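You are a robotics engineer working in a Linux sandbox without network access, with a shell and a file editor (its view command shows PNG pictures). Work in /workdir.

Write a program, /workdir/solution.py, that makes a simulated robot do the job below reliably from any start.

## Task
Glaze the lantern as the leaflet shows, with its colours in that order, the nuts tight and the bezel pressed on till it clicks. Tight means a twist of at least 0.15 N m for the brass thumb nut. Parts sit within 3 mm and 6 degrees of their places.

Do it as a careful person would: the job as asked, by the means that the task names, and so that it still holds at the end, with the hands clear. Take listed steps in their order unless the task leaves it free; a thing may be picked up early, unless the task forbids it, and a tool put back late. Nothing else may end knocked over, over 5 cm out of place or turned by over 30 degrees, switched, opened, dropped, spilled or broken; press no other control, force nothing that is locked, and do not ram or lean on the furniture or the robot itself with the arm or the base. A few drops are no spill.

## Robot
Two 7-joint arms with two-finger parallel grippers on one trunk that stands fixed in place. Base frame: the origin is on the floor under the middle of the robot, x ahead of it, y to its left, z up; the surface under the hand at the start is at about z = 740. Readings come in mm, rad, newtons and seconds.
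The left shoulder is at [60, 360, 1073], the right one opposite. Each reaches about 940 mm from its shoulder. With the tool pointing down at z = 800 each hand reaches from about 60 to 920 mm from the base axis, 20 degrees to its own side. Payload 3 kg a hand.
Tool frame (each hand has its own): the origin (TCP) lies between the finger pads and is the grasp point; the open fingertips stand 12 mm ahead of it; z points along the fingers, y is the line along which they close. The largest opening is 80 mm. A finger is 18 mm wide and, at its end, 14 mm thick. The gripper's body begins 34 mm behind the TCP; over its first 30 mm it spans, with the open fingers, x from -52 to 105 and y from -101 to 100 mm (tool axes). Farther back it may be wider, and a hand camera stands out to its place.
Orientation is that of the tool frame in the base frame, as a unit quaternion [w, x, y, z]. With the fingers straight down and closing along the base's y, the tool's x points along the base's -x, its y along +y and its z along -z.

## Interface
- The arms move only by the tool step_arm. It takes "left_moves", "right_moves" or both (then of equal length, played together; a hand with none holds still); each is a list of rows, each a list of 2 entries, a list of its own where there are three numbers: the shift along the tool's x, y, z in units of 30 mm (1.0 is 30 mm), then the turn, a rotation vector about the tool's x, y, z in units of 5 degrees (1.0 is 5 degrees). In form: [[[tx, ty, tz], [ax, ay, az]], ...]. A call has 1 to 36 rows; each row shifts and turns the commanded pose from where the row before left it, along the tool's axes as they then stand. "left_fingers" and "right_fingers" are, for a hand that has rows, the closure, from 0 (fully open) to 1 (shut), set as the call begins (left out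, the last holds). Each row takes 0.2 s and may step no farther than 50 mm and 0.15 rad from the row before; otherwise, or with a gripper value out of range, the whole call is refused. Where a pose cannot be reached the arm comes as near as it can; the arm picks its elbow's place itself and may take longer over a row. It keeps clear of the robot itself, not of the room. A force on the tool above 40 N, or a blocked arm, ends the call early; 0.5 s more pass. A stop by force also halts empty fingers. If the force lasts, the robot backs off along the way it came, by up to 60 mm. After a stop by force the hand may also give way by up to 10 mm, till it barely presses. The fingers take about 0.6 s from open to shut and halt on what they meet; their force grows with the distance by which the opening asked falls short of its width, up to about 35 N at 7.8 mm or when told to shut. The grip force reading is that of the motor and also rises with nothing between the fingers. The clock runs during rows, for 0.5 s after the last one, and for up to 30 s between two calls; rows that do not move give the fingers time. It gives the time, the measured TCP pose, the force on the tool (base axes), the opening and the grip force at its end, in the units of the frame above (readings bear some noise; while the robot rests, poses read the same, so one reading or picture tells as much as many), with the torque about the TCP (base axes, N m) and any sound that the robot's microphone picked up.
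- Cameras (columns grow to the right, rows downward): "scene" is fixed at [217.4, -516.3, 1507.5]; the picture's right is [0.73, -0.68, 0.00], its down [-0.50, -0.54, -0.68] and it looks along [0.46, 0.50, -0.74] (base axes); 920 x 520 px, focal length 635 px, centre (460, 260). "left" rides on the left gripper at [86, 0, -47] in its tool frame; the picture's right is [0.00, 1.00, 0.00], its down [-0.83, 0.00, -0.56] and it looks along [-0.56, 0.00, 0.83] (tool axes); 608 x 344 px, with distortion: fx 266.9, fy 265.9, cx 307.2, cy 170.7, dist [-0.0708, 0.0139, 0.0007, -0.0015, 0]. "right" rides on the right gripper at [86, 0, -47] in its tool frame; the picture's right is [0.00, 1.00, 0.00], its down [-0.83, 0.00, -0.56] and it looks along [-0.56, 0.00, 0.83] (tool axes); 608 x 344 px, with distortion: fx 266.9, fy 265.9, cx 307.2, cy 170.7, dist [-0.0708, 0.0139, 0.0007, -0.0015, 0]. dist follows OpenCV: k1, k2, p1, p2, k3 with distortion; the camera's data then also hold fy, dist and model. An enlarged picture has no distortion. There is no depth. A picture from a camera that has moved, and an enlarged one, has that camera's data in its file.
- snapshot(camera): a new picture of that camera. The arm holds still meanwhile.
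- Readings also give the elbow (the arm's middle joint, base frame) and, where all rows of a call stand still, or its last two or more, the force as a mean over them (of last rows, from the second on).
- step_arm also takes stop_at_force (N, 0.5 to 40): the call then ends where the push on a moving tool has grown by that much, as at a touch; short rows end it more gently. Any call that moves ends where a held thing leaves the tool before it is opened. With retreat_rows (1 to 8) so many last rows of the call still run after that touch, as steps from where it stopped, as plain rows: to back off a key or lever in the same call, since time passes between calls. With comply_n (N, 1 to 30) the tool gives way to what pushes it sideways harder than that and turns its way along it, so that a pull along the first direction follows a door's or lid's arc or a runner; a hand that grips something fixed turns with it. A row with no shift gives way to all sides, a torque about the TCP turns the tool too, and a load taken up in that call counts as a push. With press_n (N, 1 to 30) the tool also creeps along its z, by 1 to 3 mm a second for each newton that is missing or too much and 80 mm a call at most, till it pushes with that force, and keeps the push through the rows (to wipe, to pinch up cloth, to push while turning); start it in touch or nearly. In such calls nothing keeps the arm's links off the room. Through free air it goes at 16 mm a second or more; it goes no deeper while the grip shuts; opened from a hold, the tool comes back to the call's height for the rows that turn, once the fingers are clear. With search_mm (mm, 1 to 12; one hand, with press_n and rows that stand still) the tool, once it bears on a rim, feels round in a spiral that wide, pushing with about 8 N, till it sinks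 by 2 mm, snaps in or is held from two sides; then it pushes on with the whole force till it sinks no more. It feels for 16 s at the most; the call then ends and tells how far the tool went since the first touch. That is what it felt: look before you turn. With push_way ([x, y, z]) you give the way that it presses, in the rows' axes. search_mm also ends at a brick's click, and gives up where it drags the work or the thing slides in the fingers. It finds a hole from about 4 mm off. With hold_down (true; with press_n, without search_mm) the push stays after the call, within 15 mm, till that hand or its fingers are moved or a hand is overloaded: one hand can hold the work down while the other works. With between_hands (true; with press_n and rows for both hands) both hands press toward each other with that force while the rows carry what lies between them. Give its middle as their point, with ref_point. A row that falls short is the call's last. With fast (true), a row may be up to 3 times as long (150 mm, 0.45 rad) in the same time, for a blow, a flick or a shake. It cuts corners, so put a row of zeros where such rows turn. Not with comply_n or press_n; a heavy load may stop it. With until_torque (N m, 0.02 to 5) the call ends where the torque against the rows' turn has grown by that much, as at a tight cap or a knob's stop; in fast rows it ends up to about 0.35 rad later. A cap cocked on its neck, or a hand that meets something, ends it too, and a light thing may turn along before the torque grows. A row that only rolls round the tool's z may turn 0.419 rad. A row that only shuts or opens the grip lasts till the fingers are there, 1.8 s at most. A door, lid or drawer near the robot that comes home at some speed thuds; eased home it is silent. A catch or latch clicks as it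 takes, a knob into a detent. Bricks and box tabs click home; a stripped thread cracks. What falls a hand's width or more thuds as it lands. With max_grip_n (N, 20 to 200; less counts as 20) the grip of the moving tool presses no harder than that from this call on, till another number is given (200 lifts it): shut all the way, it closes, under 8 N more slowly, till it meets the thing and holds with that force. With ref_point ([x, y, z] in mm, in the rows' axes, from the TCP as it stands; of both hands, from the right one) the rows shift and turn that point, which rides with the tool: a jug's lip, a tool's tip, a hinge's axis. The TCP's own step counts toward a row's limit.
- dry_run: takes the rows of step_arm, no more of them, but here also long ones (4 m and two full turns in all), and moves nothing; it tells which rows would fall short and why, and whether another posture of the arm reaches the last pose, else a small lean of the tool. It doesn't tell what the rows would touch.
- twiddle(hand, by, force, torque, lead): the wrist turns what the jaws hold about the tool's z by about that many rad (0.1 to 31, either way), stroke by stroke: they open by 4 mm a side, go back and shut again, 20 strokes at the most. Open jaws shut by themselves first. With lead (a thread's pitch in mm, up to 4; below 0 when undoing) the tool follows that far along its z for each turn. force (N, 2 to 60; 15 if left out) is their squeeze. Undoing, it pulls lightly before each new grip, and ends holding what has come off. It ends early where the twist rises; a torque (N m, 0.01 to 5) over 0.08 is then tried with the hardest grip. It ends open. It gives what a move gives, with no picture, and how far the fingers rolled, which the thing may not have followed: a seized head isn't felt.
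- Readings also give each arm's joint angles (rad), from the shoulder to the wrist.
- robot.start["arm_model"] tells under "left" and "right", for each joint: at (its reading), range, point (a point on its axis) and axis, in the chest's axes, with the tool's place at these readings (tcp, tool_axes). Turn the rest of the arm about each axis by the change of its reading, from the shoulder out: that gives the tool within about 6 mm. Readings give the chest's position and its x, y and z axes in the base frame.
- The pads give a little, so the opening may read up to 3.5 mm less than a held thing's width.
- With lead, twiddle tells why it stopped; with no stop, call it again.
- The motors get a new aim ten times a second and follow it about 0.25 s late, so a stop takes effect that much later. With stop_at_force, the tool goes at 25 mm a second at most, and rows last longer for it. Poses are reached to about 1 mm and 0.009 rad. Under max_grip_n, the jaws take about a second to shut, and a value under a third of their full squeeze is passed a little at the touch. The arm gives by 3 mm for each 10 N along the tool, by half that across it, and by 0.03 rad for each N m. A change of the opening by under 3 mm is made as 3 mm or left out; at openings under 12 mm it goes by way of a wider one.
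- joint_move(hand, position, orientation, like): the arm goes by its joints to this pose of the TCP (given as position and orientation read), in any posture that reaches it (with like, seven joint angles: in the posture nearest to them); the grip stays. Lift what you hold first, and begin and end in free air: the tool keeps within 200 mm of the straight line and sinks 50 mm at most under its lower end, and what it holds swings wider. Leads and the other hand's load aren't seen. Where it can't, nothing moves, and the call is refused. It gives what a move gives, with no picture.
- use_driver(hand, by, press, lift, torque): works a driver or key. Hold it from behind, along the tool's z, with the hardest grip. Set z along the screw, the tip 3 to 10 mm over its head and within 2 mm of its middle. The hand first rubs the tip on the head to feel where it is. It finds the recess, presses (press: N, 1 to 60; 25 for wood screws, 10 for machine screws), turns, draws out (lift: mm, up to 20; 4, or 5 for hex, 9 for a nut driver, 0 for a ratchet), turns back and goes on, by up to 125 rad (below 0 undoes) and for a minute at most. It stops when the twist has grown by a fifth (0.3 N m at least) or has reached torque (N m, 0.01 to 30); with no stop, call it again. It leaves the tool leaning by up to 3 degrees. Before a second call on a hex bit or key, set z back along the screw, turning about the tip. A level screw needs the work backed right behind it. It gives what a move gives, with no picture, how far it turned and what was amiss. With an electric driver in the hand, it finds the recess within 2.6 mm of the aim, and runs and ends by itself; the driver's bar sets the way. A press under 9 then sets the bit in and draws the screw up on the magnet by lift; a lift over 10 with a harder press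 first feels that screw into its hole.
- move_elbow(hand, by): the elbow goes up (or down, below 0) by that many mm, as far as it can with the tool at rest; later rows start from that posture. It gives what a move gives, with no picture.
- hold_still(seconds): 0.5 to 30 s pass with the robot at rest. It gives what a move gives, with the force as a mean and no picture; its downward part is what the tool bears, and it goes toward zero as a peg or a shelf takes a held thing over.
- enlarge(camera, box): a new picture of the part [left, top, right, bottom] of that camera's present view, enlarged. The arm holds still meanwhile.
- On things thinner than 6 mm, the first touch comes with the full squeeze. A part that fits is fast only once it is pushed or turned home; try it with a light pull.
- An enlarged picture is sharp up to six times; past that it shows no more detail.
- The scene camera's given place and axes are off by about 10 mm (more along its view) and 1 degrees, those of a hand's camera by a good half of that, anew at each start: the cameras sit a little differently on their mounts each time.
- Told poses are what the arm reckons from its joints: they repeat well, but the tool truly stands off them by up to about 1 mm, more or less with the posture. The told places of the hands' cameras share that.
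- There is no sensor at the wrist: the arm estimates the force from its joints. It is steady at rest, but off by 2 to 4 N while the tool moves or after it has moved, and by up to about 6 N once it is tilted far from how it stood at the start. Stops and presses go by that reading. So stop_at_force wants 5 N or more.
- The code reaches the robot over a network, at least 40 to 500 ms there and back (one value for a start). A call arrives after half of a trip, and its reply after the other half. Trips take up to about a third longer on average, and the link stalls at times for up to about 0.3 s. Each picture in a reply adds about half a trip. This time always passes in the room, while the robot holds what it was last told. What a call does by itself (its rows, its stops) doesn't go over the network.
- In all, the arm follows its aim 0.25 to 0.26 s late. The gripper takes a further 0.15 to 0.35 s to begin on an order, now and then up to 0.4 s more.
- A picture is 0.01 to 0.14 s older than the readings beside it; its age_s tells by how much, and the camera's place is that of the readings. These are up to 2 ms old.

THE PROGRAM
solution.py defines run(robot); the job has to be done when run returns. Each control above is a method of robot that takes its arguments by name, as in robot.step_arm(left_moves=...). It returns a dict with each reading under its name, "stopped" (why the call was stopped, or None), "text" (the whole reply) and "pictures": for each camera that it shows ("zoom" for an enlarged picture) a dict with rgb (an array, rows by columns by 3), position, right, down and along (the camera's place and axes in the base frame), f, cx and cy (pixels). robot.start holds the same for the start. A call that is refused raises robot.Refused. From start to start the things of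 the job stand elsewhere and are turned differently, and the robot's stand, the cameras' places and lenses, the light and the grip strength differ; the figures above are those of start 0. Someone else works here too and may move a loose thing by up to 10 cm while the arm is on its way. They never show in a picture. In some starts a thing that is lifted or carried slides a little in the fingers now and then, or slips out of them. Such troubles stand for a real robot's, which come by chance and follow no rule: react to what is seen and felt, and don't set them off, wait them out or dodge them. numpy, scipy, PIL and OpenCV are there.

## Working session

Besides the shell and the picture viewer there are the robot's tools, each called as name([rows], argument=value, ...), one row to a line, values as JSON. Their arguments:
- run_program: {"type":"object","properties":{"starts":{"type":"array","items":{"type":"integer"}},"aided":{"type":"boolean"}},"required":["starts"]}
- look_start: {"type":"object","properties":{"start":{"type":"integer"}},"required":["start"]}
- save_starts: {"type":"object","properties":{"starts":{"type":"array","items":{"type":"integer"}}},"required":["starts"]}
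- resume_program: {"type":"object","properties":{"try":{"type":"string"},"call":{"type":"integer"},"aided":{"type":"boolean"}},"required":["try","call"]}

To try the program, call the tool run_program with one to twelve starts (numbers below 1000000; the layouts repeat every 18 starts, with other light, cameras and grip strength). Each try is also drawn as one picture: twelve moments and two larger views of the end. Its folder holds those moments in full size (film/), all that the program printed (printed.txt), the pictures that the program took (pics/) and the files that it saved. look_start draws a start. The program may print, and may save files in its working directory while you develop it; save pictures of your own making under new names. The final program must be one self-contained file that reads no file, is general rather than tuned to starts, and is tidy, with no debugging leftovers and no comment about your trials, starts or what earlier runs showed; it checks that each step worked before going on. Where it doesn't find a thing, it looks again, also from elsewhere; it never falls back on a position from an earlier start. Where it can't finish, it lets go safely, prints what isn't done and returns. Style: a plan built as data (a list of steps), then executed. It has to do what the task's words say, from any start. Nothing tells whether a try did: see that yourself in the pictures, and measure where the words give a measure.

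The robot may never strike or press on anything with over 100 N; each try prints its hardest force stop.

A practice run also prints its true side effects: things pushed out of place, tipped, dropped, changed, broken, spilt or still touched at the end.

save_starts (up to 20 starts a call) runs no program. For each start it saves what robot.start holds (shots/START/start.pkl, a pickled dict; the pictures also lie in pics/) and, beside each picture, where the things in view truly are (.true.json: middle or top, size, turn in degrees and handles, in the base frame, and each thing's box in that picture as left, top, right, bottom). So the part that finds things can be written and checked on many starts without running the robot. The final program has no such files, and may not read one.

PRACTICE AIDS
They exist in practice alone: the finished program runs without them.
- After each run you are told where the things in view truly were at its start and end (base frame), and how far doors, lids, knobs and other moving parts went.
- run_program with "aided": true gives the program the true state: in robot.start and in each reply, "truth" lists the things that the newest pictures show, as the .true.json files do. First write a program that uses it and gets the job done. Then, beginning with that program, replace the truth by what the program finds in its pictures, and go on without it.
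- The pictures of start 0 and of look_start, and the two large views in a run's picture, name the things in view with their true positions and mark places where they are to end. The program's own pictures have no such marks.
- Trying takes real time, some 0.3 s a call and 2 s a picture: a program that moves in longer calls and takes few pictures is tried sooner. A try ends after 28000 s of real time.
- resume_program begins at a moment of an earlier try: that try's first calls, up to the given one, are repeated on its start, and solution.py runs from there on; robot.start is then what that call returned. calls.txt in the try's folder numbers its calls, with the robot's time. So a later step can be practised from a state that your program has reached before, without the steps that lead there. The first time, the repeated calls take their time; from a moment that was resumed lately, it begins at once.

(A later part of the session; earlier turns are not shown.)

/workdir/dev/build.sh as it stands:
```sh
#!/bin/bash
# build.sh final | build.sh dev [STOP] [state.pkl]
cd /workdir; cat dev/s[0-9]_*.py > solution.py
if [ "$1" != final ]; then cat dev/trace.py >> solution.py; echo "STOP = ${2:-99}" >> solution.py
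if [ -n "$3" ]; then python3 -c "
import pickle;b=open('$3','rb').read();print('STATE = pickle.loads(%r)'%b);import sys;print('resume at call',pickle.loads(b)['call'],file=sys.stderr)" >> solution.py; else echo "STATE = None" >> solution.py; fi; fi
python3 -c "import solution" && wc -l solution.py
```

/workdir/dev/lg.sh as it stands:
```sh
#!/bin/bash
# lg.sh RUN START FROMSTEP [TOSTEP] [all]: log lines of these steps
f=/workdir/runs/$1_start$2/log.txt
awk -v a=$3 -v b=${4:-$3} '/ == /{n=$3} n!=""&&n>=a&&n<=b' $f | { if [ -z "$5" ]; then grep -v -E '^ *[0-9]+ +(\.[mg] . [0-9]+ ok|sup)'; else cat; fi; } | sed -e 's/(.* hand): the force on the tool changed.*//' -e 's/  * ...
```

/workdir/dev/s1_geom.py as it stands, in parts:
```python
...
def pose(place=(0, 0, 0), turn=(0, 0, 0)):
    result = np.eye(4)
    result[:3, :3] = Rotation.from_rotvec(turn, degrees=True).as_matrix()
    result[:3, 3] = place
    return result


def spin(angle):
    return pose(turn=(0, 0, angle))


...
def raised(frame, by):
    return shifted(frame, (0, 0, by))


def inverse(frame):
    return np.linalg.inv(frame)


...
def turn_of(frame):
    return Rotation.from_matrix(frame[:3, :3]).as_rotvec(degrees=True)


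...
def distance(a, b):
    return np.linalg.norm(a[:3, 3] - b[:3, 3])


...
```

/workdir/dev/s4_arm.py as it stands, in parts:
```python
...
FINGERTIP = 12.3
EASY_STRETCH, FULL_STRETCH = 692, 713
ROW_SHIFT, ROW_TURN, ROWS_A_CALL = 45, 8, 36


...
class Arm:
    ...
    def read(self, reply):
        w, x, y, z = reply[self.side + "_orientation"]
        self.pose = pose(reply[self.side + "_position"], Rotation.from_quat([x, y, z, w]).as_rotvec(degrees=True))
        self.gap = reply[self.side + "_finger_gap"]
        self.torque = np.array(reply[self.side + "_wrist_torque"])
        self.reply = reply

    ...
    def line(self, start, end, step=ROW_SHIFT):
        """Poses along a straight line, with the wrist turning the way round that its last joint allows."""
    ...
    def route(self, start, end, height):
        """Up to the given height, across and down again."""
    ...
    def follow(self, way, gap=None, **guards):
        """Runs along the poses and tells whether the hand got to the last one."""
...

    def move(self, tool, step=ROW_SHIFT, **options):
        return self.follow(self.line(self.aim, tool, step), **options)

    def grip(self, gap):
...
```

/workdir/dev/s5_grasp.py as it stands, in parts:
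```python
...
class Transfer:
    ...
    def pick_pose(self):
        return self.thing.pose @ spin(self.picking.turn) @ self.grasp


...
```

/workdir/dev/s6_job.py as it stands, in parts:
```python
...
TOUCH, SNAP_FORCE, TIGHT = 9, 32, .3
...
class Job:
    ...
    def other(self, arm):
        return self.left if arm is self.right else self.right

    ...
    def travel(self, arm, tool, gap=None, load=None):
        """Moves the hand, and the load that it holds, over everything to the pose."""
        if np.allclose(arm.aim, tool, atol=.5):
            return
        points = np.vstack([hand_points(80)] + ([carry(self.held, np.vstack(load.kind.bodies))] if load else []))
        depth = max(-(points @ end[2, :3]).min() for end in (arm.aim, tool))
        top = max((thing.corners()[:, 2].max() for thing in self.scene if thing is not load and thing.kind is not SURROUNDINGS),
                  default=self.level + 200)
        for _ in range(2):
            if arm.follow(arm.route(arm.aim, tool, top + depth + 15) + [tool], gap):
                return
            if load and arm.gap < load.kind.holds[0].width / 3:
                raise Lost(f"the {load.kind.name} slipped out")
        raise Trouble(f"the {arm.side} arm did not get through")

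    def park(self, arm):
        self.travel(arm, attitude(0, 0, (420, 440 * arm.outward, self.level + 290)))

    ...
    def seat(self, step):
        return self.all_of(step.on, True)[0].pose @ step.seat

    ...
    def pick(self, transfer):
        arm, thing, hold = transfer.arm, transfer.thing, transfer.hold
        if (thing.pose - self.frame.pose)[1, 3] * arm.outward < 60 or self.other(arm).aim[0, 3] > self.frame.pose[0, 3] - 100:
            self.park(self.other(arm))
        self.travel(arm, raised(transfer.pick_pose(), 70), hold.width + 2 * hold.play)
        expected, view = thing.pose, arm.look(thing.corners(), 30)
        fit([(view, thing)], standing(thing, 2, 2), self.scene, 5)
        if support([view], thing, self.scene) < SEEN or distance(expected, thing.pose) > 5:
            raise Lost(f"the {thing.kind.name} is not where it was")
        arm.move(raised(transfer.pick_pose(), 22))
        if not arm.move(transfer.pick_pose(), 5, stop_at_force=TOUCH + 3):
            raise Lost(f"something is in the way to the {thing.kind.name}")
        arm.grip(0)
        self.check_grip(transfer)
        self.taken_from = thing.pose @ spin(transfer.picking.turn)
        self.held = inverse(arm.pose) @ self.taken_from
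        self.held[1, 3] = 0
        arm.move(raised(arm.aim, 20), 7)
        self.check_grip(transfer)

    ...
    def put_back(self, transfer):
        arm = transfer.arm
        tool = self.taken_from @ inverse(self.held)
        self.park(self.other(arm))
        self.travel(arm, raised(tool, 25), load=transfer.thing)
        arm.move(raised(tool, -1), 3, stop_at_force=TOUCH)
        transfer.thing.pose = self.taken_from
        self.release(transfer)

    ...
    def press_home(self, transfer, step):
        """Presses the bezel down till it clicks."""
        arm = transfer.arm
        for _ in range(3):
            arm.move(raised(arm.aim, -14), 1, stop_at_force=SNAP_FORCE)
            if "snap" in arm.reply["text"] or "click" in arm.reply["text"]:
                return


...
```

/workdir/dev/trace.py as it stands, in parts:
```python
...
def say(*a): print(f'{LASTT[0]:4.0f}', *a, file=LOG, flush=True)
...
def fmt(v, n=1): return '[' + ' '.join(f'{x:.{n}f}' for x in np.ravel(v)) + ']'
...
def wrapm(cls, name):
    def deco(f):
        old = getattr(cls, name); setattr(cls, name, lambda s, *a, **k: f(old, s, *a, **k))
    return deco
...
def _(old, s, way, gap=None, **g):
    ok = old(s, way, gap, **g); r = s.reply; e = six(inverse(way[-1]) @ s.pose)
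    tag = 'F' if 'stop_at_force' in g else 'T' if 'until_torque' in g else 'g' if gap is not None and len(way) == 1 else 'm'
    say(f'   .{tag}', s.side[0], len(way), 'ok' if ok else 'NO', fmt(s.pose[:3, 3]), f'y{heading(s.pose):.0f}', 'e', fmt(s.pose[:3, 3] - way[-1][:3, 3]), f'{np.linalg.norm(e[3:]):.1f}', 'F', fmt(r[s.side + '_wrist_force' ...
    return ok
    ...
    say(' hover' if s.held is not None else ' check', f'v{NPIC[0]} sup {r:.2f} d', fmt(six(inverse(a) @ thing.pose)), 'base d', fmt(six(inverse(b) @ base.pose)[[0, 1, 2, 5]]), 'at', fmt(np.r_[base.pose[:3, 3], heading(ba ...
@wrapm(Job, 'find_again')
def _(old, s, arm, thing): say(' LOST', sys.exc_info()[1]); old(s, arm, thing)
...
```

run_program(starts=[12], aided=true)

```text
start 12: the program ran to its end; ended at 31 s after 45 calls; force stops 0; side effects: none; picture: runs/016_start12/film.png
truly, at the start (base frame, mm): battery candle middle [750.0, 250.0, 805.0], turned 0.0 degrees; glass chimney middle [842.0, 230.0, 807.0], turned 0.0 degrees; orange lantern pane middle [670.0, 255.0, 795.0], turned -90.0 degrees; leaded frieze middle [670.0, -355.0, 775.0], turned -90.0 degrees; green lantern pane middle [670.0, 75.0, 795.0], turned -90.0 degrees; leaded frieze middle [670.0, -175.0, 775.0], turned -90.0 degrees; blue lantern pane middle [670.0, 165.0, 795.0], turned -90.0 degrees; leaded frieze middle [670.0, -265.0, 775.0], turned -90.0 degrees; orange lantern pane middle [605.0, 165.0, 795.0], turned -90.0 degrees; leaded frieze middle [605.0, -265.0, 775.0], turned -90.0 degrees; green lantern pane middle [605.0, 255.0, 795.0], turned -90.0 degrees; leaded frieze middle [605.0, -355.0, 775.0], turned -90.0 degrees; blue lantern pane middle [605.0, 75.0, 795.0], turned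 -90.0 degrees; leaded frieze middle [605.0, -175.0, 775.0], turned -90.0 degrees; lantern roof middle [798.0, -295.0, 779.0], turned -90.0 degrees; red glass roundel middle [750.0, 150.0, 780.0], turned 0.0 degrees
truly, at the end (base frame, mm): battery candle middle [750.0, 250.0, 805.0], turned 0.0 degrees; glass chimney middle [842.0, 230.0, 807.0], turned 0.0 degrees; orange lantern pane middle [670.0, 255.0, 795.0], turned -90.0 degrees; leaded frieze middle [670.0, -355.0, 775.0], turned -90.0 degrees; green lantern pane middle [670.0, 75.0, 795.0], turned -90.0 degrees; leaded frieze middle [670.0, -175.0, 775.0], turned -90.0 degrees; blue lantern pane middle [670.0, 165.0, 795.0], turned -90.0 degrees; leaded frieze middle [670.0, -265.0, 775.0], turned -90.0 degrees; orange lantern pane middle [605.0, 165.0, 795.0], turned -90.0 degrees; leaded frieze middle [605.0, -265.0, 775.0], turned -90.0 degrees; green lantern pane middle [605.0, 255.0, 795.0], turned -90.0 degrees; leaded frieze middle [605.0, -355.0, 775.0], turned -90.0 degrees; blue lantern pane middle [605.0, 75.0, 795.0], turned -90.0 degrees; leaded frieze middle [605.0, -175.0, 775.0], turned -90.0 degrees; lantern roof middle [798.0, -295.0, 779.0], turned -90.0 degrees; red glass roundel middle [750.0, 150.0, 780.0], turned 0.0 degrees
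```

```bash
cd /workdir; head -3 runs/016_start12/log.txt | cut -c1-400; head -36 runs/016_start12/log.txt | grep -v "^$" | sed -n '4,36p' | cut -c1-110 | grep -- -175; tail -n +37 runs/016_start12/log.txt | grep -E "True|False|left_(joint|elbow|position)|short|row" | cut -c1-400
```

```text
0 605 -125 790 646 every row is in reach
0 605 -175 790 680 every row is in reach
0 605 -125 950 647 every row is in reach
0 605 -175 950 681 every row is in reach
0 670 -175 790 727 left hand would fall short: row 6 (row 6: the arm is stretched; short by 12.0 mm and 0.0 ra
0 670 -175 950 728 left hand would fall short: row 5 (row 5: the arm is stretched; short by 10.0 mm and 0.0 ra
0 720 -175 790 765 left hand would fall short: row 6, 7 (row 6: the arm is stretched; short by 19.0 mm and 0.0
0 720 -175 950 766 left hand would fall short: row 4, 5 (row 4: the arm is stretched; short by 8.0 mm and 0.0 
15 605 -175 790 648 every row is in reach
15 605 -175 950 644 every row is in reach
15 670 -175 790 697 every row is in reach
15 670 -175 950 693 every row is in reach
15 720 -175 790 736 left hand would fall short: row 7 (row 7: the arm is stretched; short by 24.0 mm and 0.017
15 720 -175 950 733 left hand would fall short: row 5 (row 5: the arm is stretched; short by 17.0 mm and 0.017
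30 605 -175 790 625 every row is in reach
30 605 -175 950 612 every row is in reach
30 670 -175 790 675 every row is in reach
30 670 -175 950 664 every row is in reach
30 720 -175 790 715 every row is in reach
30 720 -175 950 705 every row is in reach
True t: 23.0
left_position: [604.9, -100.4, 960.5]
left_joint angles: [0.323, 0.576, 0.405, 1.646, -0.01, 0.803, -0.911]
left_elbow: [273.1, 255.1, 1296.9]
True t: 24.4
left_position: [605.1, -173.8, 960.1]
left_joint angles: [0.457, 0.731, 0.382, 1.388, -0.072, 0.89, -0.803]
left_elbow: [287.1, 214.0, 1256.9]
True t: 25.6
left_position: [605.4, -174.7, 879.9]
left_joint angles: [0.469, 0.845, 0.361, 1.41, -0.094, 0.754, -0.813]
left_elbow: [302.9, 204.1, 1225.0]
left_position: [605.4, -173.9, 880.1]
left_joint angles: [0.017, 1.21, 1.11, 1.354, -0.979, 0.995, -0.415]
left_elbow: [366.9, 281.1, 1150.0]
every row is in reach
```

```bash
cd /workdir; ls runs/015_start12 | grep -v -E '^(v[0-9]|state)'; sed -n 248,254p runs/015_start12/calls.txt | cut -c1-300; dev/lg.sh 015 12 8 8 all; ls runs/015_start12/film runs/015_start12/pics | head -30
```

```text
calls.txt
film
film.png
log.txt
pics
printed.txt
solution.py
248 523.6 s enlarge
249 524.2 s enlarge
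250 530.0 s step_arm
251 533.1 s step_arm
252 534.2 s step_arm
253 538.7 s step_arm
 472 == 8 frieze -0 right cost 18 w3 tilt 35 drop 0.0 stroke 0 from [-164 -307] call 219 wall 1426
 479 .m l 17 ok [418.7 438.9 1053.8] y0 e [-1.3 -1.1 2.1] 0.5 F [0 -0 -1] Tz -0.01 gap 11.1 
 482 .m r 7 ok [604.9 -359.4 863.1] y90 e [-0.6 -1.3 1.8] 0.5 F [0 2 1] Tz 0.28 gap 21.0 
 482 sup frieze [78] 0.77
 484 .m r 2 ok [604.4 -359.8 815.5] y90 e [-1.1 -1.2 2.3] 0.3 F [0 2 1] Tz 0.05 gap 21.0 
 486 .F r 5 ok [605.2 -360.7 793.3] y90 e [-0.3 -2.1 2.1] 0.5 F [2 2 -1] Tz 0.23 gap 21.0 
 487 .g r 1 ok [605.2 -360.7 793.3] y90 e [-0.3 -2.1 2.1] 0.5 F [3 3 -1] Tz 0.26 gap 2.2 
 488 .m r 3 ok [604.9 -360.9 814.0] y90 e [-0.6 -2.3 2.8] 0.5 F [2 2 -1] Tz 0.06 gap 2.2 
 488 pick d [0.0 -0.5 -0.0 0.0 0.0 -0.3] true-est [-0.5 0.6 -2.3]
 492 .m r 16 ok [829.5 -54.1 923.4] y90 e [-0.3 -0.9 -0.2] 0.5 F [1 1 -1] Tz 0.20 gap 2.2 
 496 .m l 13 ok [631.2 186.3 1051.1] y-60 e [-0.1 -0.9 0.7] 0.6 F [-1 -0 -0] Tz 0.15 gap 0.0 
 496 sup frieze [80, 79] 0.31
 496 hover v80 sup 0.31 d [-2.6 2.1 5.4 -1.4 -0.7 -1.8] base d [0.9 -1.4 -1.6 -0.3] at [770.1 -49.9 760.9 0.0] true-est [2.3 -2.4 -7.7] tilt 1
 499 .m r 1 ok [833.8 -58.4 916.0] y92 e [-0.0 -0.8 -0.3] 0.4 F [2 2 -0] Tz 0.24 gap 2.2 
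 501 .m l 2 ok [632.2 184.8 1049.2] y-60 e [-0.1 -1.0 0.4] 0.5 F [-1 -0 -1] Tz 0.21 gap 0.0 
 501 sup frieze [82, 81] 0.36
 501 hover v82 sup 0.36 d [1.4 -1.9 -7.0 0.7 0.2 -0.1] base d [-0.3 0.2 -0.5 -0.1] at [769.8 -49.7 760.4 -0.1] true-est [0.9 -0.1 -1.6] tilt 1
 504 .m r 1 ok [831.7 -55.9 921.8] y92 e [-0.3 -0.6 -1.0] 0.1 F [0 3 0] Tz 0.15 gap 2.2 
 505 .m l 2 ok [632.3 185.1 1048.2] y-60 e [0.3 -0.9 -0.1] 0.5 F [-0 -0 -1] Tz 0.21 gap 0.0 
 505 sup frieze [84, 83] 0.37
 505 hover v84 sup 0.37 d [0.7 -1.3 4.9 -0.3 -0.4 -0.4] base d [-0.2 0.2 -0.3 -0.3] at [769.6 -49.5 760.1 -0.4] true-est [0.3 0.7 -5.2] tilt 1
 508 .m r 1 ok [831.0 -55.4 908.7] y92 e [-0.3 -1.2 1.1] 0.7 F [2 2 -0] Tz 0.19 gap 2.2 
 511 .F r 11 NO [830.9 -55.1 877.4] y92 e [-0.4 -0.9 7.8] 0.4 F [-3 0 3] Tz -0.03 gap 2.2 row 11 
 513 .m r 6 ok [830.9 -54.9 917.6] y92 e [0.0 0.2 -0.0] 0.4 F [1 2 -1] Tz 0.06 gap 2.2 
 513 sup frieze [86, 85] 0.43
 513 hover v86 sup 0.43 d [0.1 -0.1 -5.7 0.3 0.3 -0.1] base d [0.0 -0.4 0.2 0.2] at [769.6 -49.9 760.3 -0.2] true-est [1.1 1.9 -0.3] tilt 1
 516 .m r 1 ok [830.9 -54.6 914.3] y92 e [-0.2 -0.5 0.8] 0.3 F [1 2 -0] Tz 0.21 gap 2.2 
 520 .F r 11 NO [831.1 -54.9 877.7] y92 e [0.0 -0.8 2.2] 0.5 F [-0 2 1] Tz 0.16 gap 2.2 row 11 
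 521 .g r 1 ok [831.1 -54.7 877.7] y92 e [0.0 0.2 0.0] 0.5 F [1 2 0] Tz 0.24 gap 11.3 
 523 .m r 5 ok [831.3 -55.0 951.1] y92 e [0.2 -0.1 -0.6] 0.5 F [2 2 -2] Tz 0.05 gap 11.3 
 523 sup frieze [88, 87] 0.49
 523 check v88 sup 0.49 d [0.0 -0.0 -1.0 -0.0 0.0 0.1] base d [0.3 0.0 0.2 -0.0] at [769.9 -49.9 760.5 -0.2] true-est [0.8 1.1 0.7]
runs/015_start12/film:
00_0s.png
01_32s.png
02_52s.png
03_79s.png
04_136s.png
05_167s.png
06_210s.png
07_247s.png
08_311s.png
09_389s.png
10_457s.png
11_539s.png

runs/015_start12/pics:
000_left.json
000_left.png
000_right.json
000_right.png
000_scene.json
000_scene.png
003_zoom.json
003_zoom.png
006_zoom.json
006_zoom.png
008_zoom.json
008_zoom.png
009_zoom.json
009_zoom.png
012_zoom.json
```

```bash
cd /workdir; cat dev/s[0-5]_*.py > solution.py; cat >> solution.py <<'EOF'
def run(robot):
    log = open('log.txt', 'w')
    print(robot.start['text'], file=log)
    print(robot.dry_run(left_moves=[[[1, 0, 1], [0, 0, 0]]] * 2)['text'], file=log)
    print(robot.hold_still(seconds=.5)['text'], file=log)
    cv2.imwrite('scene.png', robot.snapshot(camera='scene')['pictures']['scene']['rgb'][:, :, ::-1])
    print(robot.move_elbow(hand='left', by=-50)['text'], file=log)
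    print(robot.dry_run(left_moves=[[[1, 0, 1], [0, 0, 0]]] * 2)['text'], file=log)
    print(robot.move_elbow(hand='left', by=300)['text'], file=log)
    print(robot.dry_run(left_moves=[[[1, 0, 1], [0, 0, 0]]] * 2)['text'], file=log)
EOF
```

```text
(no output)
```

resume_program(try="015_start12", call=251, aided=true)

```text
start 12: the program ran to its end; ended at 539 s after 7 calls; force stops 0; side effects: none; picture: runs/017_start12/film.png
truly, at the start (base frame, mm): battery candle middle [750.0, 250.0, 805.0], turned 0.0 degrees; glass chimney middle [842.0, 230.0, 807.0], turned 0.0 degrees; orange lantern pane middle [670.0, 255.0, 795.0], turned -90.0 degrees; leaded frieze middle [670.0, -355.0, 775.0], turned -90.0 degrees; green lantern pane middle [670.0, 75.0, 795.0], turned -90.0 degrees; leaded frieze middle [670.0, -175.0, 775.0], turned -90.0 degrees; blue lantern pane middle [670.0, 165.0, 795.0], turned -90.0 degrees; leaded frieze middle [670.0, -265.0, 775.0], turned -90.0 degrees; orange lantern pane middle [605.0, 165.0, 795.0], turned -90.0 degrees; leaded frieze middle [605.0, -265.0, 775.0], turned -90.0 degrees; green lantern pane middle [605.0, 255.0, 795.0], turned -90.0 degrees; leaded frieze middle [605.0, -355.0, 775.0], turned -90.0 degrees; blue lantern pane middle [605.0, 75.0, 795.0], turned -90.0 degrees; leaded frieze middle [605.0, -175.0, 775.0], turned -90.0 degrees; lantern roof middle [798.0, -295.0, 779.0], turned -90.0 degrees; red glass roundel middle [750.0, 150.0, 780.0], turned 0.0 degrees
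truly, at the end (base frame, mm): battery candle middle [770.0, -49.0, 819.0], turned 30.0 degrees; glass chimney middle [770.0, -49.0, 821.0], turned -3.0 degrees; orange lantern pane middle [710.0, -50.0, 809.0], turned -90.0 degrees; leaded frieze middle [670.0, -355.0, 775.0], turned -90.0 degrees; green lantern pane middle [740.0, -102.0, 809.0], turned -30.0 degrees; leaded frieze middle [670.0, -175.0, 775.0], turned -90.0 degrees; blue lantern pane middle [740.0, 3.0, 809.0], turned 30.0 degrees; leaded frieze middle [670.0, -265.0, 775.0], turned -90.0 degrees; orange lantern pane middle [831.0, -50.0, 809.0], turned -90.0 degrees; leaded frieze middle [605.0, -265.0, 775.0], turned -90.0 degrees; green lantern pane middle [800.0, 3.0, 809.0], turned -30.0 degrees; leaded frieze middle [831.0, -49.0, 859.0], turned -89.0 degrees; blue lantern pane middle [801.0, -102.0, 809.0], turned -150.0 degrees; leaded frieze middle [605.0, -175.0, 775.0], turned -90.0 degrees; lantern roof middle [798.0, -295.0, 779.0], turned -90.0 degrees; red glass roundel middle [750.0, 150.0, 780.0], turned 0.0 degrees
```

```bash
cd /workdir; grep -v -E "wrist|grasp_force|orientation|chest|finger|truth|^ *\{|^$" runs/017_start12/log.txt | cut -c1-500 | head -50
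```

```text
t: 533.1
left_position: [612.1, -114.0, 942.4]
left_joint angles: [2.859, -1.44, -1.597, 1.546, -1.368, 1.25, -0.227]
left_elbow: [384.0, 367.9, 1112.0]
left hand out of reach, approached as far as the arm can: row 10 (row 10: joint 1 at its end (1 is at the shoulder); short by 29.0 mm and 0.052 rad)
right_position: [424.2, -443.9, 1051.9]
right_joint angles: [-2.435, 0.785, 2.293, 2.595, -0.602, 1.204, 0.262]
right_elbow: [-40.0, -527.1, 1335.2]
left joints allow a turn about the tool's z of: [3.316, -2.269]
every row is in reach
t: 535.0
left_position: [611.7, -114.3, 942.6]
left_mean force: [0.11, 0.73, -1.2]
left_joint angles: [2.859, -1.438, -1.597, 1.546, -1.367, 1.25, -0.227]
left_elbow: [384.0, 367.9, 1112.0]
right_position: [424.1, -444.0, 1051.8]
right_mean force: [-1.13, 1.38, -0.89]
right_joint angles: [-2.435, 0.785, 2.293, 2.595, -0.602, 1.204, 0.262]
right_elbow: [-40.0, -527.1, 1335.2]
t: 536.9
left_position: [611.6, -114.0, 942.5]
left_joint angles: [2.859, -1.497, -1.548, 1.546, -1.428, 1.297, -0.22]
left_elbow: [384.8, 368.9, 1098.0]
left hand out of reach, approached as far as the arm can: row 1
right_position: [424.1, -443.9, 1051.8]
right_joint angles: [-2.435, 0.785, 2.293, 2.595, -0.602, 1.204, 0.262]
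right_elbow: [-40.0, -527.1, 1335.2]
every row is in reach
t: 538.6
left_position: [611.6, -114.1, 942.7]
left_joint angles: [2.859, -1.429, -1.606, 1.548, -1.358, 1.241, -0.229]
left_elbow: [383.8, 368.0, 1115.0]
left hand out of reach, approached as far as the arm can: row 1
right_position: [424.1, -443.9, 1051.8]
right_joint angles: [-2.435, 0.785, 2.293, 2.595, -0.602, 1.204, 0.262]
right_elbow: [-40.0, -527.1, 1335.2]
every row is in reach
```

View /workdir/runs/017_start12/scene.png

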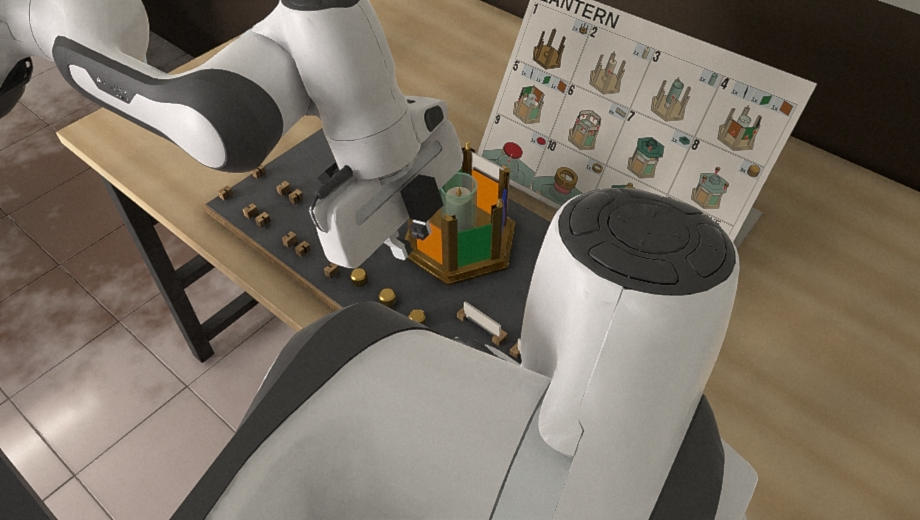

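```bash
cd /workdir; cat > dev/sub.py <<'EOF'
def sub(f, a, b):
    f = '/workdir/dev/' + f; s = open(f).read(); assert s.count(a) == 1, (f, a, s.count(a)); open(f, 'w').write(s.replace(a, b))
def between(f, a, b, new):
    f = '/workdir/dev/' + f; s = open(f).read(); i = s.index(a); j = s.index(b, i + 1) if b else len(s); open(f, 'w').write(s[:i] + new + s[j:])
EOF
python3 - <<'EOF'
exec(open('/workdir/dev/sub.py').read())
sub('s4_arm.py', '''    def move(self, tool, step=ROW_SHIFT, **options):
        return self.follow(self.line(self.aim, tool, step), **options)
''', '''    def move(self, tool, step=ROW_SHIFT):
        """Moves the hand through free air."""
        if self.follow(self.line(self.aim, tool, step)):
            self.settle()

    def feel(self, tool, step, force):
        """Moves the hand till it touches something; tells whether the way was free."""
        return self.follow(self.line(self.aim, tool, step), stop_at_force=force)

    def settle(self):
        """Rows count from the last aim, which a stop leaves unknown; in free air the reading tells where it is."""
        off = inverse(self.aim) @ self.pose
        share = np.clip(distance(self.aim, self.pose) / 1.5, .3, 1)
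        self.aim = self.aim @ pose(share * off[:3, 3], share * turn_of(off))

    def lift_elbow(self):
        """Left to itself the elbow sinks, till a joint comes to its end."""
        if abs(self.reply[self.side + "_joint angles"][2]) > SWIVEL:
            self.read(self.robot.move_elbow(hand=self.side, by=150))
''')
sub('s4_arm.py', "EASY_STRETCH, FULL_STRETCH = 692, 713\n", "EASY_STRETCH, FULL_STRETCH = 692, 713\nSWIVEL = .55\n")
sub('s6_job.py', '''            if arm.follow(arm.route(arm.aim, tool, top + depth + 15) + [tool], gap):
                return
''', '''            arrived = arm.follow(arm.route(arm.aim, tool, top + depth + 15) + [tool], gap)
            arm.lift_elbow()
            arm.settle()
            if arrived:
                return
''')
sub('s6_job.py', "if np.allclose(arm.aim, tool, atol=.5):", "if distance(arm.aim, tool) < 2.5 and np.linalg.norm(turn_of(inverse(tool) @ arm.aim)) < 1:")
sub('s6_job.py', "arm.move(transfer.pick_pose(), 5, stop_at_force=TOUCH + 3)", "arm.feel(transfer.pick_pose(), 5, TOUCH + 3)")
sub('s6_job.py', "arm.move(raised(tool, -1), 3, stop_at_force=TOUCH)", "arm.feel(raised(tool, -1), 3, TOUCH)")
sub('s6_job.py', "arm.move(raised(arm.aim, -14), 1, stop_at_force=SNAP_FORCE)", "arm.feel(raised(arm.aim, -14), 1, SNAP_FORCE)")
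sub('s6_job.py', "(420, 440 * arm.outward, self.level + 290)", "(600, 560 * arm.outward, self.level + 270)")
sub('s6_job.py', '''        if (thing.pose - self.frame.pose)[1, 3] * arm.outward < 60 or self.other(arm).aim[0, 3] > self.frame.pose[0, 3] - 100:
''', '''        if (thing.pose - self.frame.pose)[1, 3] * arm.outward < 60 or distance(self.other(arm).aim, self.frame.pose) < 330:
''')
sub('trace.py', "gap {s.gap}', (r['stopped']", "gap {s.gap}', 'j', fmt(r[s.side + '_joint angles'][:3]), (r['stopped']")
sub('trace.py', "@wrapm(Job, 'find_again')", '''@wrapm(Arm, 'lift_elbow')
def _(old, s):
    a, p = s.reply, s.pose; old(s)
    if s.reply is not a: say('   elbow', s.side[0], fmt(a[s.side + '_joint angles']), fmt(s.reply[s.side + '_joint angles']), fmt(s.pose[:3, 3] - p[:3, 3]))
@wrapm(Job, 'confirm')
def _(old, s, b, step):
    try: old(s, b, step)
    except Trouble: say(' CONFIRM FAIL'); b.thing.pose = s.seat(step) @ spin(b.placing.turn); b.thing.fitted = True
@wrapm(Job, 'find_again')''')
EOF
grep -n "arm.move\|\.feel" dev/s6_job.py | cut -c1-140; dev/build.sh dev
```

```text
189:        arm.move(raised(transfer.pick_pose(), 22))
190:        if not arm.feel(transfer.pick_pose(), 5, TOUCH + 3):
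197:        arm.move(raised(arm.aim, 20), 7)
220:                arm.move(raised(seated(), clear + 14))
224:            arm.move(raised(tool, clear + 4))
230:            arm.move(raised(arm.aim, tool[2, 3] + clear + 14 - arm.aim[2, 3]), 8)
259:        arm.feel(raised(tool, -1), 3, TOUCH)
312:            arm.feel(raised(arm.aim, -14), 1, SNAP_FORCE)
1223 solution.py
```

run_program(starts=[0,3,5,6,8,11,12,13], aided=true)

```text
start 0: the program ran to its end; ended at 608 s after 360 calls; force stops 0; side effects: none; picture: runs/018_start0/film.png
truly, at the start (base frame, mm): battery candle middle [750.0, 200.0, 805.0], turned 0.0 degrees; glass chimney middle [842.0, 180.0, 807.0], turned 0.0 degrees; orange lantern pane middle [670.0, 205.0, 795.0], turned -90.0 degrees; leaded frieze middle [670.0, -405.0, 775.0], turned -90.0 degrees; green lantern pane middle [670.0, 25.0, 795.0], turned -90.0 degrees; leaded frieze middle [670.0, -225.0, 775.0], turned -90.0 degrees; blue lantern pane middle [670.0, 115.0, 795.0], turned -90.0 degrees; leaded frieze middle [670.0, -315.0, 775.0], turned -90.0 degrees; orange lantern pane middle [605.0, 115.0, 795.0], turned -90.0 degrees; leaded frieze middle [605.0, -315.0, 775.0], turned -90.0 degrees; green lantern pane middle [605.0, 205.0, 795.0], turned -90.0 degrees; leaded frieze middle [605.0, -405.0, 775.0], turned -90.0 degrees; blue lantern pane middle [605.0, 25.0, 795.0], turned -90.0 degrees; leaded frieze middle [605.0, -225.0, 775.0], turned -90.0 degrees; lantern roof middle [798.0, -345.0, 779.0], turned -90.0 degrees; red glass roundel middle [750.0, 100.0, 780.0], turned 0.0 degrees
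truly, at the end (base frame, mm): battery candle middle [770.0, -100.0, 819.0], turned 0.0 degrees; glass chimney middle [770.0, -101.0, 821.0], turned 1.0 degrees; orange lantern pane middle [831.0, -100.0, 809.0], turned -90.0 degrees; green lantern pane middle [740.0, -153.0, 809.0], turned -29.0 degrees; leaded frieze middle [800.0, -153.0, 859.0], turned -149.0 degrees; blue lantern pane middle [739.0, -48.0, 809.0], turned -149.0 degrees; leaded frieze middle [710.0, -100.0, 859.0], turned -90.0 degrees; orange lantern pane middle [710.0, -100.0, 809.0], turned -90.0 degrees; green lantern pane middle [800.0, -48.0, 809.0], turned 150.0 degrees; leaded frieze middle [740.0, -153.0, 859.0], turned -30.0 degrees; blue lantern pane middle [800.0, -153.0, 809.0], turned -149.0 degrees; leaded frieze middle [801.0, -48.0, 859.0], turned -30.0 degrees; lantern roof middle [770.0, -100.0, 895.0], turned -90.0 degrees; red glass roundel middle [750.0, 100.0, 780.0], turned 0.0 degrees; brass thumb nut middle [620.0, -45.0, 768.0], turned 0.0 degrees; brass thumb nut middle [625.0, -107.0, 770.0], turned 44.0 degrees
Stopped: the nut could not be held. Not fitted: nut, nut, nut, roundel, bezel.

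start 3: the program ran to its end; ended at 1375 s after 731 calls; force stops 0; side effects: none; picture: runs/018_start3/film.png
truly, at the start (base frame, mm): battery candle middle [750.0, 150.0, 805.0], turned 0.0 degrees; glass chimney middle [842.0, 130.0, 807.0], turned 0.0 degrees; orange lantern pane middle [670.0, 155.0, 795.0], turned -90.0 degrees; leaded frieze middle [670.0, -455.0, 775.0], turned -90.0 degrees; green lantern pane middle [670.0, -25.0, 795.0], turned -90.0 degrees; leaded frieze middle [670.0, -275.0, 775.0], turned -90.0 degrees; blue lantern pane middle [670.0, 65.0, 795.0], turned -90.0 degrees; leaded frieze middle [670.0, -365.0, 775.0], turned -90.0 degrees; orange lantern pane middle [605.0, 65.0, 795.0], turned -90.0 degrees; leaded frieze middle [605.0, -365.0, 775.0], turned -90.0 degrees; green lantern pane middle [605.0, 155.0, 795.0], turned -90.0 degrees; leaded frieze middle [605.0, -455.0, 775.0], turned -90.0 degrees; blue lantern pane middle [605.0, -25.0, 795.0], turned -90.0 degrees; leaded frieze middle [605.0, -275.0, 775.0], turned -90.0 degrees; lantern roof middle [798.0, -395.0, 779.0], turned -90.0 degrees; red glass roundel middle [750.0, 50.0, 780.0], turned 0.0 degrees
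truly, at the end (base frame, mm): battery candle middle [766.0, -153.0, 819.0], turned -2.0 degrees; glass chimney middle [767.0, -151.0, 821.0], turned 13.0 degrees; orange lantern pane middle [827.0, -153.0, 809.0], turned -91.0 degrees; green lantern pane middle [798.0, -100.0, 809.0], turned -31.0 degrees; leaded frieze middle [796.0, -205.0, 859.0], turned -151.0 degrees; blue lantern pane middle [796.0, -205.0, 809.0], turned -151.0 degrees; leaded frieze middle [736.0, -204.0, 859.0], turned 149.0 degrees; orange lantern pane middle [706.0, -151.0, 809.0], turned -91.0 degrees; green lantern pane middle [735.0, -203.0, 809.0], turned -31.0 degrees; blue lantern pane middle [738.0, -99.0, 809.0], turned -151.0 degrees; lantern roof middle [766.0, -152.0, 895.0], turned -91.0 degrees; red glass roundel middle [767.0, -152.0, 914.0], turned -1.0 degrees; brass thumb nut middle [707.0, -116.0, 887.0], turned -34.0 degrees; brass thumb nut middle [765.0, -222.0, 887.0], turned 96.0 degrees; brass thumb nut middle [828.0, -118.0, 887.0], turned -43.0 degrees; brass bezel middle [766.0, -152.0, 910.0], turned -1.0 degrees
The lantern is glazed.

start 5: the program ran to its end; ended at 1096 s after 556 calls; force stops 1, the hardest at 40 N; side effects: none; picture: runs/018_start5/film.png
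truly, at the start (base frame, mm): battery candle middle [750.0, 100.0, 805.0], turned 0.0 degrees; glass chimney middle [842.0, 80.0, 807.0], turned 0.0 degrees; orange lantern pane middle [670.0, 105.0, 795.0], turned -90.0 degrees; leaded frieze middle [670.0, -505.0, 775.0], turned -90.0 degrees; green lantern pane middle [670.0, -75.0, 795.0], turned -90.0 degrees; leaded frieze middle [670.0, -325.0, 775.0], turned -90.0 degrees; blue lantern pane middle [670.0, 15.0, 795.0], turned -90.0 degrees; leaded frieze middle [670.0, -415.0, 775.0], turned -90.0 degrees; orange lantern pane middle [605.0, 15.0, 795.0], turned -90.0 degrees; leaded frieze middle [605.0, -415.0, 775.0], turned -90.0 degrees; green lantern pane middle [605.0, 105.0, 795.0], turned -90.0 degrees; leaded frieze middle [605.0, -505.0, 775.0], turned -90.0 degrees; blue lantern pane middle [605.0, -75.0, 795.0], turned -90.0 degrees; leaded frieze middle [605.0, -325.0, 775.0], turned -90.0 degrees; lantern roof middle [798.0, -445.0, 779.0], turned -90.0 degrees; red glass roundel middle [750.0, 0.0, 780.0], turned 0.0 degrees
truly, at the end (base frame, mm): battery candle middle [772.0, -197.0, 819.0], turned -16.0 degrees; glass chimney middle [772.0, -197.0, 821.0], turned 30.0 degrees; orange lantern pane middle [832.0, -197.0, 809.0], turned -91.0 degrees; leaded frieze middle [711.0, -197.0, 859.0], turned -91.0 degrees; green lantern pane middle [741.0, -249.0, 809.0], turned -31.0 degrees; blue lantern pane middle [742.0, -144.0, 809.0], turned -151.0 degrees; leaded frieze middle [802.0, -250.0, 859.0], turned -151.0 degrees; orange lantern pane middle [712.0, -197.0, 809.0], turned -91.0 degrees; green lantern pane middle [803.0, -144.0, 809.0], turned -31.0 degrees; leaded frieze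 middle [741.0, -249.0, 859.0], turned 149.0 degrees; blue lantern pane middle [802.0, -249.0, 809.0], turned -151.0 degrees; lantern roof middle [771.0, -198.0, 895.0], turned -91.0 degrees; red glass roundel middle [750.0, 0.0, 780.0], turned 0.0 degrees; brass thumb nut middle [753.0, -145.0, 890.0], turned 99.0 degrees; brass thumb nut middle [712.0, -194.0, 888.0], turned 15.0 degrees; brass thumb nut middle [833.0, -163.0, 887.0], turned -18.0 degrees
Stopped: the nut could not be held. Not fitted: nut, nut, roundel, bezel.

start 6: the program ran to its end; ended at 750 s after 364 calls; force stops 0; side effects: none; picture: runs/018_start6/film.png
truly, at the start (base frame, mm): battery candle middle [750.0, 200.0, 805.0], turned 0.0 degrees; glass chimney middle [842.0, 180.0, 807.0], turned 0.0 degrees; orange lantern pane middle [670.0, 205.0, 795.0], turned -90.0 degrees; leaded frieze middle [670.0, -405.0, 775.0], turned -90.0 degrees; green lantern pane middle [670.0, 25.0, 795.0], turned -90.0 degrees; leaded frieze middle [670.0, -225.0, 775.0], turned -90.0 degrees; blue lantern pane middle [670.0, 115.0, 795.0], turned -90.0 degrees; leaded frieze middle [670.0, -315.0, 775.0], turned -90.0 degrees; orange lantern pane middle [605.0, 115.0, 795.0], turned -90.0 degrees; leaded frieze middle [605.0, -315.0, 775.0], turned -90.0 degrees; green lantern pane middle [605.0, 205.0, 795.0], turned -90.0 degrees; leaded frieze middle [605.0, -405.0, 775.0], turned -90.0 degrees; blue lantern pane middle [605.0, 25.0, 795.0], turned -90.0 degrees; leaded frieze middle [605.0, -225.0, 775.0], turned -90.0 degrees; lantern roof middle [798.0, -345.0, 779.0], turned -90.0 degrees; red glass roundel middle [750.0, 100.0, 780.0], turned 0.0 degrees
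truly, at the end (base frame, mm): battery candle middle [769.0, -98.0, 819.0], turned 1.0 degrees; glass chimney middle [768.0, -99.0, 821.0], turned 1.0 degrees; orange lantern pane middle [708.0, -100.0, 809.0], turned -88.0 degrees; green lantern pane middle [739.0, -151.0, 809.0], turned -29.0 degrees; leaded frieze middle [800.0, -150.0, 859.0], turned -149.0 degrees; blue lantern pane middle [800.0, -149.0, 809.0], turned -148.0 degrees; leaded frieze middle [739.0, -151.0, 859.0], turned -28.0 degrees; orange lantern pane middle [829.0, -96.0, 809.0], turned -88.0 degrees; green lantern pane middle [797.0, -45.0, 809.0], turned 152.0 degrees; blue lantern pane middle [737.0, -46.0, 809.0], turned -148.0 degrees; leaded frieze middle [797.0, -45.0, 859.0], turned -28.0 degrees; lantern roof middle [769.0, -99.0, 895.0], turned -89.0 degrees; red glass roundel middle [750.0, 100.0, 780.0], turned 0.0 degrees; brass thumb nut middle [620.0, -45.0, 768.0], turned 0.0 degrees; brass thumb nut middle [620.0, -100.0, 768.0], turned 0.0 degrees; brass thumb nut middle [828.0, -61.0, 889.0], turned -50.0 degrees
Stopped: row 1 steps farther than a row can; nothing moved. Not fitted: nut, nut, nut, roundel, bezel.

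start 8: the program ran to its end; ended at 1486 s after 733 calls; force stops 0; side effects: none; picture: runs/018_start8/film.png
truly, at the start (base frame, mm): battery candle middle [750.0, 50.0, 805.0], turned 0.0 degrees; glass chimney middle [842.0, 30.0, 807.0], turned 0.0 degrees; orange lantern pane middle [670.0, 55.0, 795.0], turned -90.0 degrees; leaded frieze middle [670.0, -555.0, 775.0], turned -90.0 degrees; green lantern pane middle [670.0, -125.0, 795.0], turned -90.0 degrees; leaded frieze middle [670.0, -375.0, 775.0], turned -90.0 degrees; blue lantern pane middle [670.0, -35.0, 795.0], turned -90.0 degrees; leaded frieze middle [670.0, -465.0, 775.0], turned -90.0 degrees; orange lantern pane middle [605.0, -35.0, 795.0], turned -90.0 degrees; leaded frieze middle [605.0, -465.0, 775.0], turned -90.0 degrees; green lantern pane middle [605.0, 55.0, 795.0], turned -90.0 degrees; leaded frieze middle [605.0, -555.0, 775.0], turned -90.0 degrees; blue lantern pane middle [605.0, -125.0, 795.0], turned -90.0 degrees; leaded frieze middle [605.0, -375.0, 775.0], turned -90.0 degrees; lantern roof middle [798.0, -495.0, 779.0], turned -90.0 degrees; red glass roundel middle [750.0, -50.0, 780.0], turned 0.0 degrees
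truly, at the end (base frame, mm): battery candle middle [768.0, -249.0, 819.0], turned -3.0 degrees; glass chimney middle [768.0, -249.0, 821.0], turned 12.0 degrees; orange lantern pane middle [828.0, -252.0, 809.0], turned -93.0 degrees; leaded frieze middle [708.0, -247.0, 859.0], turned -92.0 degrees; green lantern pane middle [801.0, -199.0, 809.0], turned -32.0 degrees; blue lantern pane middle [740.0, -196.0, 809.0], turned -153.0 degrees; leaded frieze middle [796.0, -303.0, 859.0], turned -153.0 degrees; orange lantern pane middle [708.0, -247.0, 809.0], turned -92.0 degrees; green lantern pane middle [736.0, -301.0, 809.0], turned -33.0 degrees; leaded frieze middle [735.0, -300.0, 859.0], turned 148.0 degrees; blue lantern pane middle [796.0, -303.0, 809.0], turned -152.0 degrees; lantern roof middle [767.0, -250.0, 895.0], turned -92.0 degrees; red glass roundel middle [768.0, -251.0, 914.0], turned -18.0 degrees; brass thumb nut middle [765.0, -319.0, 887.0], turned 0.0 degrees; brass thumb nut middle [709.0, -212.0, 887.0], turned 145.0 degrees; brass thumb nut middle [830.0, -217.0, 887.0], turned 34.0 degrees
The lantern is glazed.

start 11: the program ran to its end; ended at 155 s after 65 calls; force stops 0; side effects: none; picture: runs/018_start11/film.png
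truly, at the start (base frame, mm): battery candle middle [750.0, 250.0, 805.0], turned 0.0 degrees; glass chimney middle [842.0, 230.0, 807.0], turned 0.0 degrees; orange lantern pane middle [670.0, 255.0, 795.0], turned -90.0 degrees; leaded frieze middle [670.0, -355.0, 775.0], turned -90.0 degrees; green lantern pane middle [670.0, 75.0, 795.0], turned -90.0 degrees; leaded frieze middle [670.0, -175.0, 775.0], turned -90.0 degrees; blue lantern pane middle [670.0, 165.0, 795.0], turned -90.0 degrees; leaded frieze middle [670.0, -265.0, 775.0], turned -90.0 degrees; orange lantern pane middle [605.0, 165.0, 795.0], turned -90.0 degrees; leaded frieze middle [605.0, -265.0, 775.0], turned -90.0 degrees; green lantern pane middle [605.0, 255.0, 795.0], turned -90.0 degrees; leaded frieze middle [605.0, -355.0, 775.0], turned -90.0 degrees; blue lantern pane middle [605.0, 75.0, 795.0], turned -90.0 degrees; leaded frieze middle [605.0, -175.0, 775.0], turned -90.0 degrees; lantern roof middle [798.0, -295.0, 779.0], turned -90.0 degrees; red glass roundel middle [750.0, 150.0, 780.0], turned 0.0 degrees
truly, at the end (base frame, mm): battery candle middle [770.0, -50.0, 819.0], turned 30.0 degrees; glass chimney middle [842.0, 230.0, 807.0], turned 0.0 degrees; orange lantern pane middle [670.0, 255.0, 795.0], turned -90.0 degrees; leaded frieze middle [670.0, -355.0, 775.0], turned -90.0 degrees; green lantern pane middle [670.0, 75.0, 795.0], turned -90.0 degrees; leaded frieze middle [670.0, -175.0, 775.0], turned -90.0 degrees; blue lantern pane middle [670.0, 165.0, 795.0], turned -90.0 degrees; leaded frieze middle [670.0, -265.0, 775.0], turned -90.0 degrees; orange lantern pane middle [605.0, 165.0, 795.0], turned -90.0 degrees; leaded frieze middle [605.0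, -265.0, 775.0], turned -90.0 degrees; green lantern pane middle [605.0, 255.0, 795.0], turned -90.0 degrees; leaded frieze middle [605.0, -355.0, 775.0], turned -90.0 degrees; blue lantern pane middle [605.0, 75.0, 795.0], turned -90.0 degrees; leaded frieze middle [605.0, -175.0, 775.0], turned -90.0 degrees; lantern roof middle [798.0, -295.0, 779.0], turned -90.0 degrees; red glass roundel middle [750.0, 150.0, 780.0], turned 0.0 degrees
Stopped: no chimney was found. Not fitted: chimney, orange pane, green pane, blue pane, orange pane, green pane, blue pane, frieze, frieze, frieze, frieze, frieze, frieze, roof, nut, nut, nut, roundel, bezel.

start 12: the program ran to its end; ended at 1157 s after 550 calls; force stops 0; side effects: none; picture: runs/018_start12/film.png
truly, at the start (base frame, mm): battery candle middle [750.0, 250.0, 805.0], turned 0.0 degrees; glass chimney middle [842.0, 230.0, 807.0], turned 0.0 degrees; orange lantern pane middle [670.0, 255.0, 795.0], turned -90.0 degrees; leaded frieze middle [670.0, -355.0, 775.0], turned -90.0 degrees; green lantern pane middle [670.0, 75.0, 795.0], turned -90.0 degrees; leaded frieze middle [670.0, -175.0, 775.0], turned -90.0 degrees; blue lantern pane middle [670.0, 165.0, 795.0], turned -90.0 degrees; leaded frieze middle [670.0, -265.0, 775.0], turned -90.0 degrees; orange lantern pane middle [605.0, 165.0, 795.0], turned -90.0 degrees; leaded frieze middle [605.0, -265.0, 775.0], turned -90.0 degrees; green lantern pane middle [605.0, 255.0, 795.0], turned -90.0 degrees; leaded frieze middle [605.0, -355.0, 775.0], turned -90.0 degrees; blue lantern pane middle [605.0, 75.0, 795.0], turned -90.0 degrees; leaded frieze middle [605.0, -175.0, 775.0], turned -90.0 degrees; lantern roof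 middle [798.0, -295.0, 779.0], turned -90.0 degrees; red glass roundel middle [750.0, 150.0, 780.0], turned 0.0 degrees
truly, at the end (base frame, mm): battery candle middle [780.0, -36.0, 819.0], turned 19.0 degrees; glass chimney middle [779.0, -37.0, 821.0], turned 9.0 degrees; orange lantern pane middle [719.0, -31.0, 809.0], turned -96.0 degrees; green lantern pane middle [743.0, -85.0, 809.0], turned -36.0 degrees; leaded frieze middle [804.0, -92.0, 859.0], turned -157.0 degrees; blue lantern pane middle [755.0, 19.0, 809.0], turned 24.0 degrees; leaded frieze middle [743.0, -86.0, 859.0], turned -37.0 degrees; orange lantern pane middle [840.0, -43.0, 809.0], turned -96.0 degrees; green lantern pane middle [815.0, 12.0, 809.0], turned -36.0 degrees; blue lantern pane middle [804.0, -92.0, 809.0], turned -157.0 degrees; leaded frieze middle [816.0, 12.0, 859.0], turned -36.0 degrees; lantern roof middle [779.0, -37.0, 895.0], turned -97.0 degrees; red glass roundel middle [750.0, 150.0, 780.0], turned 0.0 degrees; brass thumb nut middle [620.0, 5.0, 768.0], turned 0.0 degrees; brass thumb nut middle [619.0, -50.0, 768.0], turned 5.0 degrees; brass thumb nut middle [844.0, -9.0, 887.0], turned -40.0 degrees
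Stopped: the nut does not go in. Not fitted: nut, nut, nut, roundel, bezel.

start 13: the program ran to its end; ended at 230 s after 111 calls; force stops 0; side effects: none; picture: runs/018_start13/film.png
truly, at the start (base frame, mm): battery candle middle [800.0, 250.0, 805.0], turned 0.0 degrees; glass chimney middle [892.0, 230.0, 807.0], turned 0.0 degrees; orange lantern pane middle [720.0, 255.0, 795.0], turned -90.0 degrees; leaded frieze middle [720.0, -355.0, 775.0], turned -90.0 degrees; green lantern pane middle [720.0, 75.0, 795.0], turned -90.0 degrees; leaded frieze middle [720.0, -175.0, 775.0], turned -90.0 degrees; blue lantern pane middle [720.0, 165.0, 795.0], turned -90.0 degrees; leaded frieze middle [720.0, -265.0, 775.0], turned -90.0 degrees; orange lantern pane middle [655.0, 165.0, 795.0], turned -90.0 degrees; leaded frieze middle [655.0, -265.0, 775.0], turned -90.0 degrees; green lantern pane middle [655.0, 255.0, 795.0], turned -90.0 degrees; leaded frieze middle [655.0, -355.0, 775.0], turned -90.0 degrees; blue lantern pane middle [655.0, 75.0, 795.0], turned -90.0 degrees; leaded frieze middle [655.0, -175.0, 775.0], turned -90.0 degrees; lantern roof middle [848.0, -295.0, 779.0], turned -90.0 degrees; red glass roundel middle [800.0, 150.0, 780.0], turned 0.0 degrees
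truly, at the end (base frame, mm): battery candle middle [820.0, -50.0, 819.0], turned 60.0 degrees; glass chimney middle [821.0, -51.0, 821.0], turned 1.0 degrees; orange lantern pane middle [720.0, 257.0, 801.0], turned -90.0 degrees; leaded frieze middle [720.0, -355.0, 775.0], turned -90.0 degrees; green lantern pane middle [720.0, 75.0, 795.0], turned -90.0 degrees; leaded frieze middle [720.0, -175.0, 775.0], turned -90.0 degrees; blue lantern pane middle [720.0, 165.0, 795.0], turned -90.0 degrees; leaded frieze middle [720.0, -265.0, 775.0], turned -90.0 degrees; orange lantern pane middle [655.0, 165.0, 795.0], turned -90.0 degrees; leaded frieze middle [655.0, -265.0, 775.0], turned -90.0 degrees; green lantern pane middle [655.0, 255.0, 795.0], turned -90.0 degrees; leaded frieze middle [655.0, -355.0, 775.0], turned -90.0 degrees; blue lantern pane middle [655.0, 75.0, 795.0], turned -90.0 degrees; leaded frieze middle [655.0, -175.0, 775.0], turned -90.0 degrees; lantern roof middle [848.0, -295.0, 779.0], turned -90.0 degrees; red glass roundel middle [800.0, 150.0, 780.0], turned 0.0 degrees
Stopped: the orange pane does not go in. Not fitted: orange pane, green pane, blue pane, orange pane, green pane, blue pane, frieze, frieze, frieze, frieze, frieze, frieze, roof, nut, nut, nut, roundel, bezel.
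```

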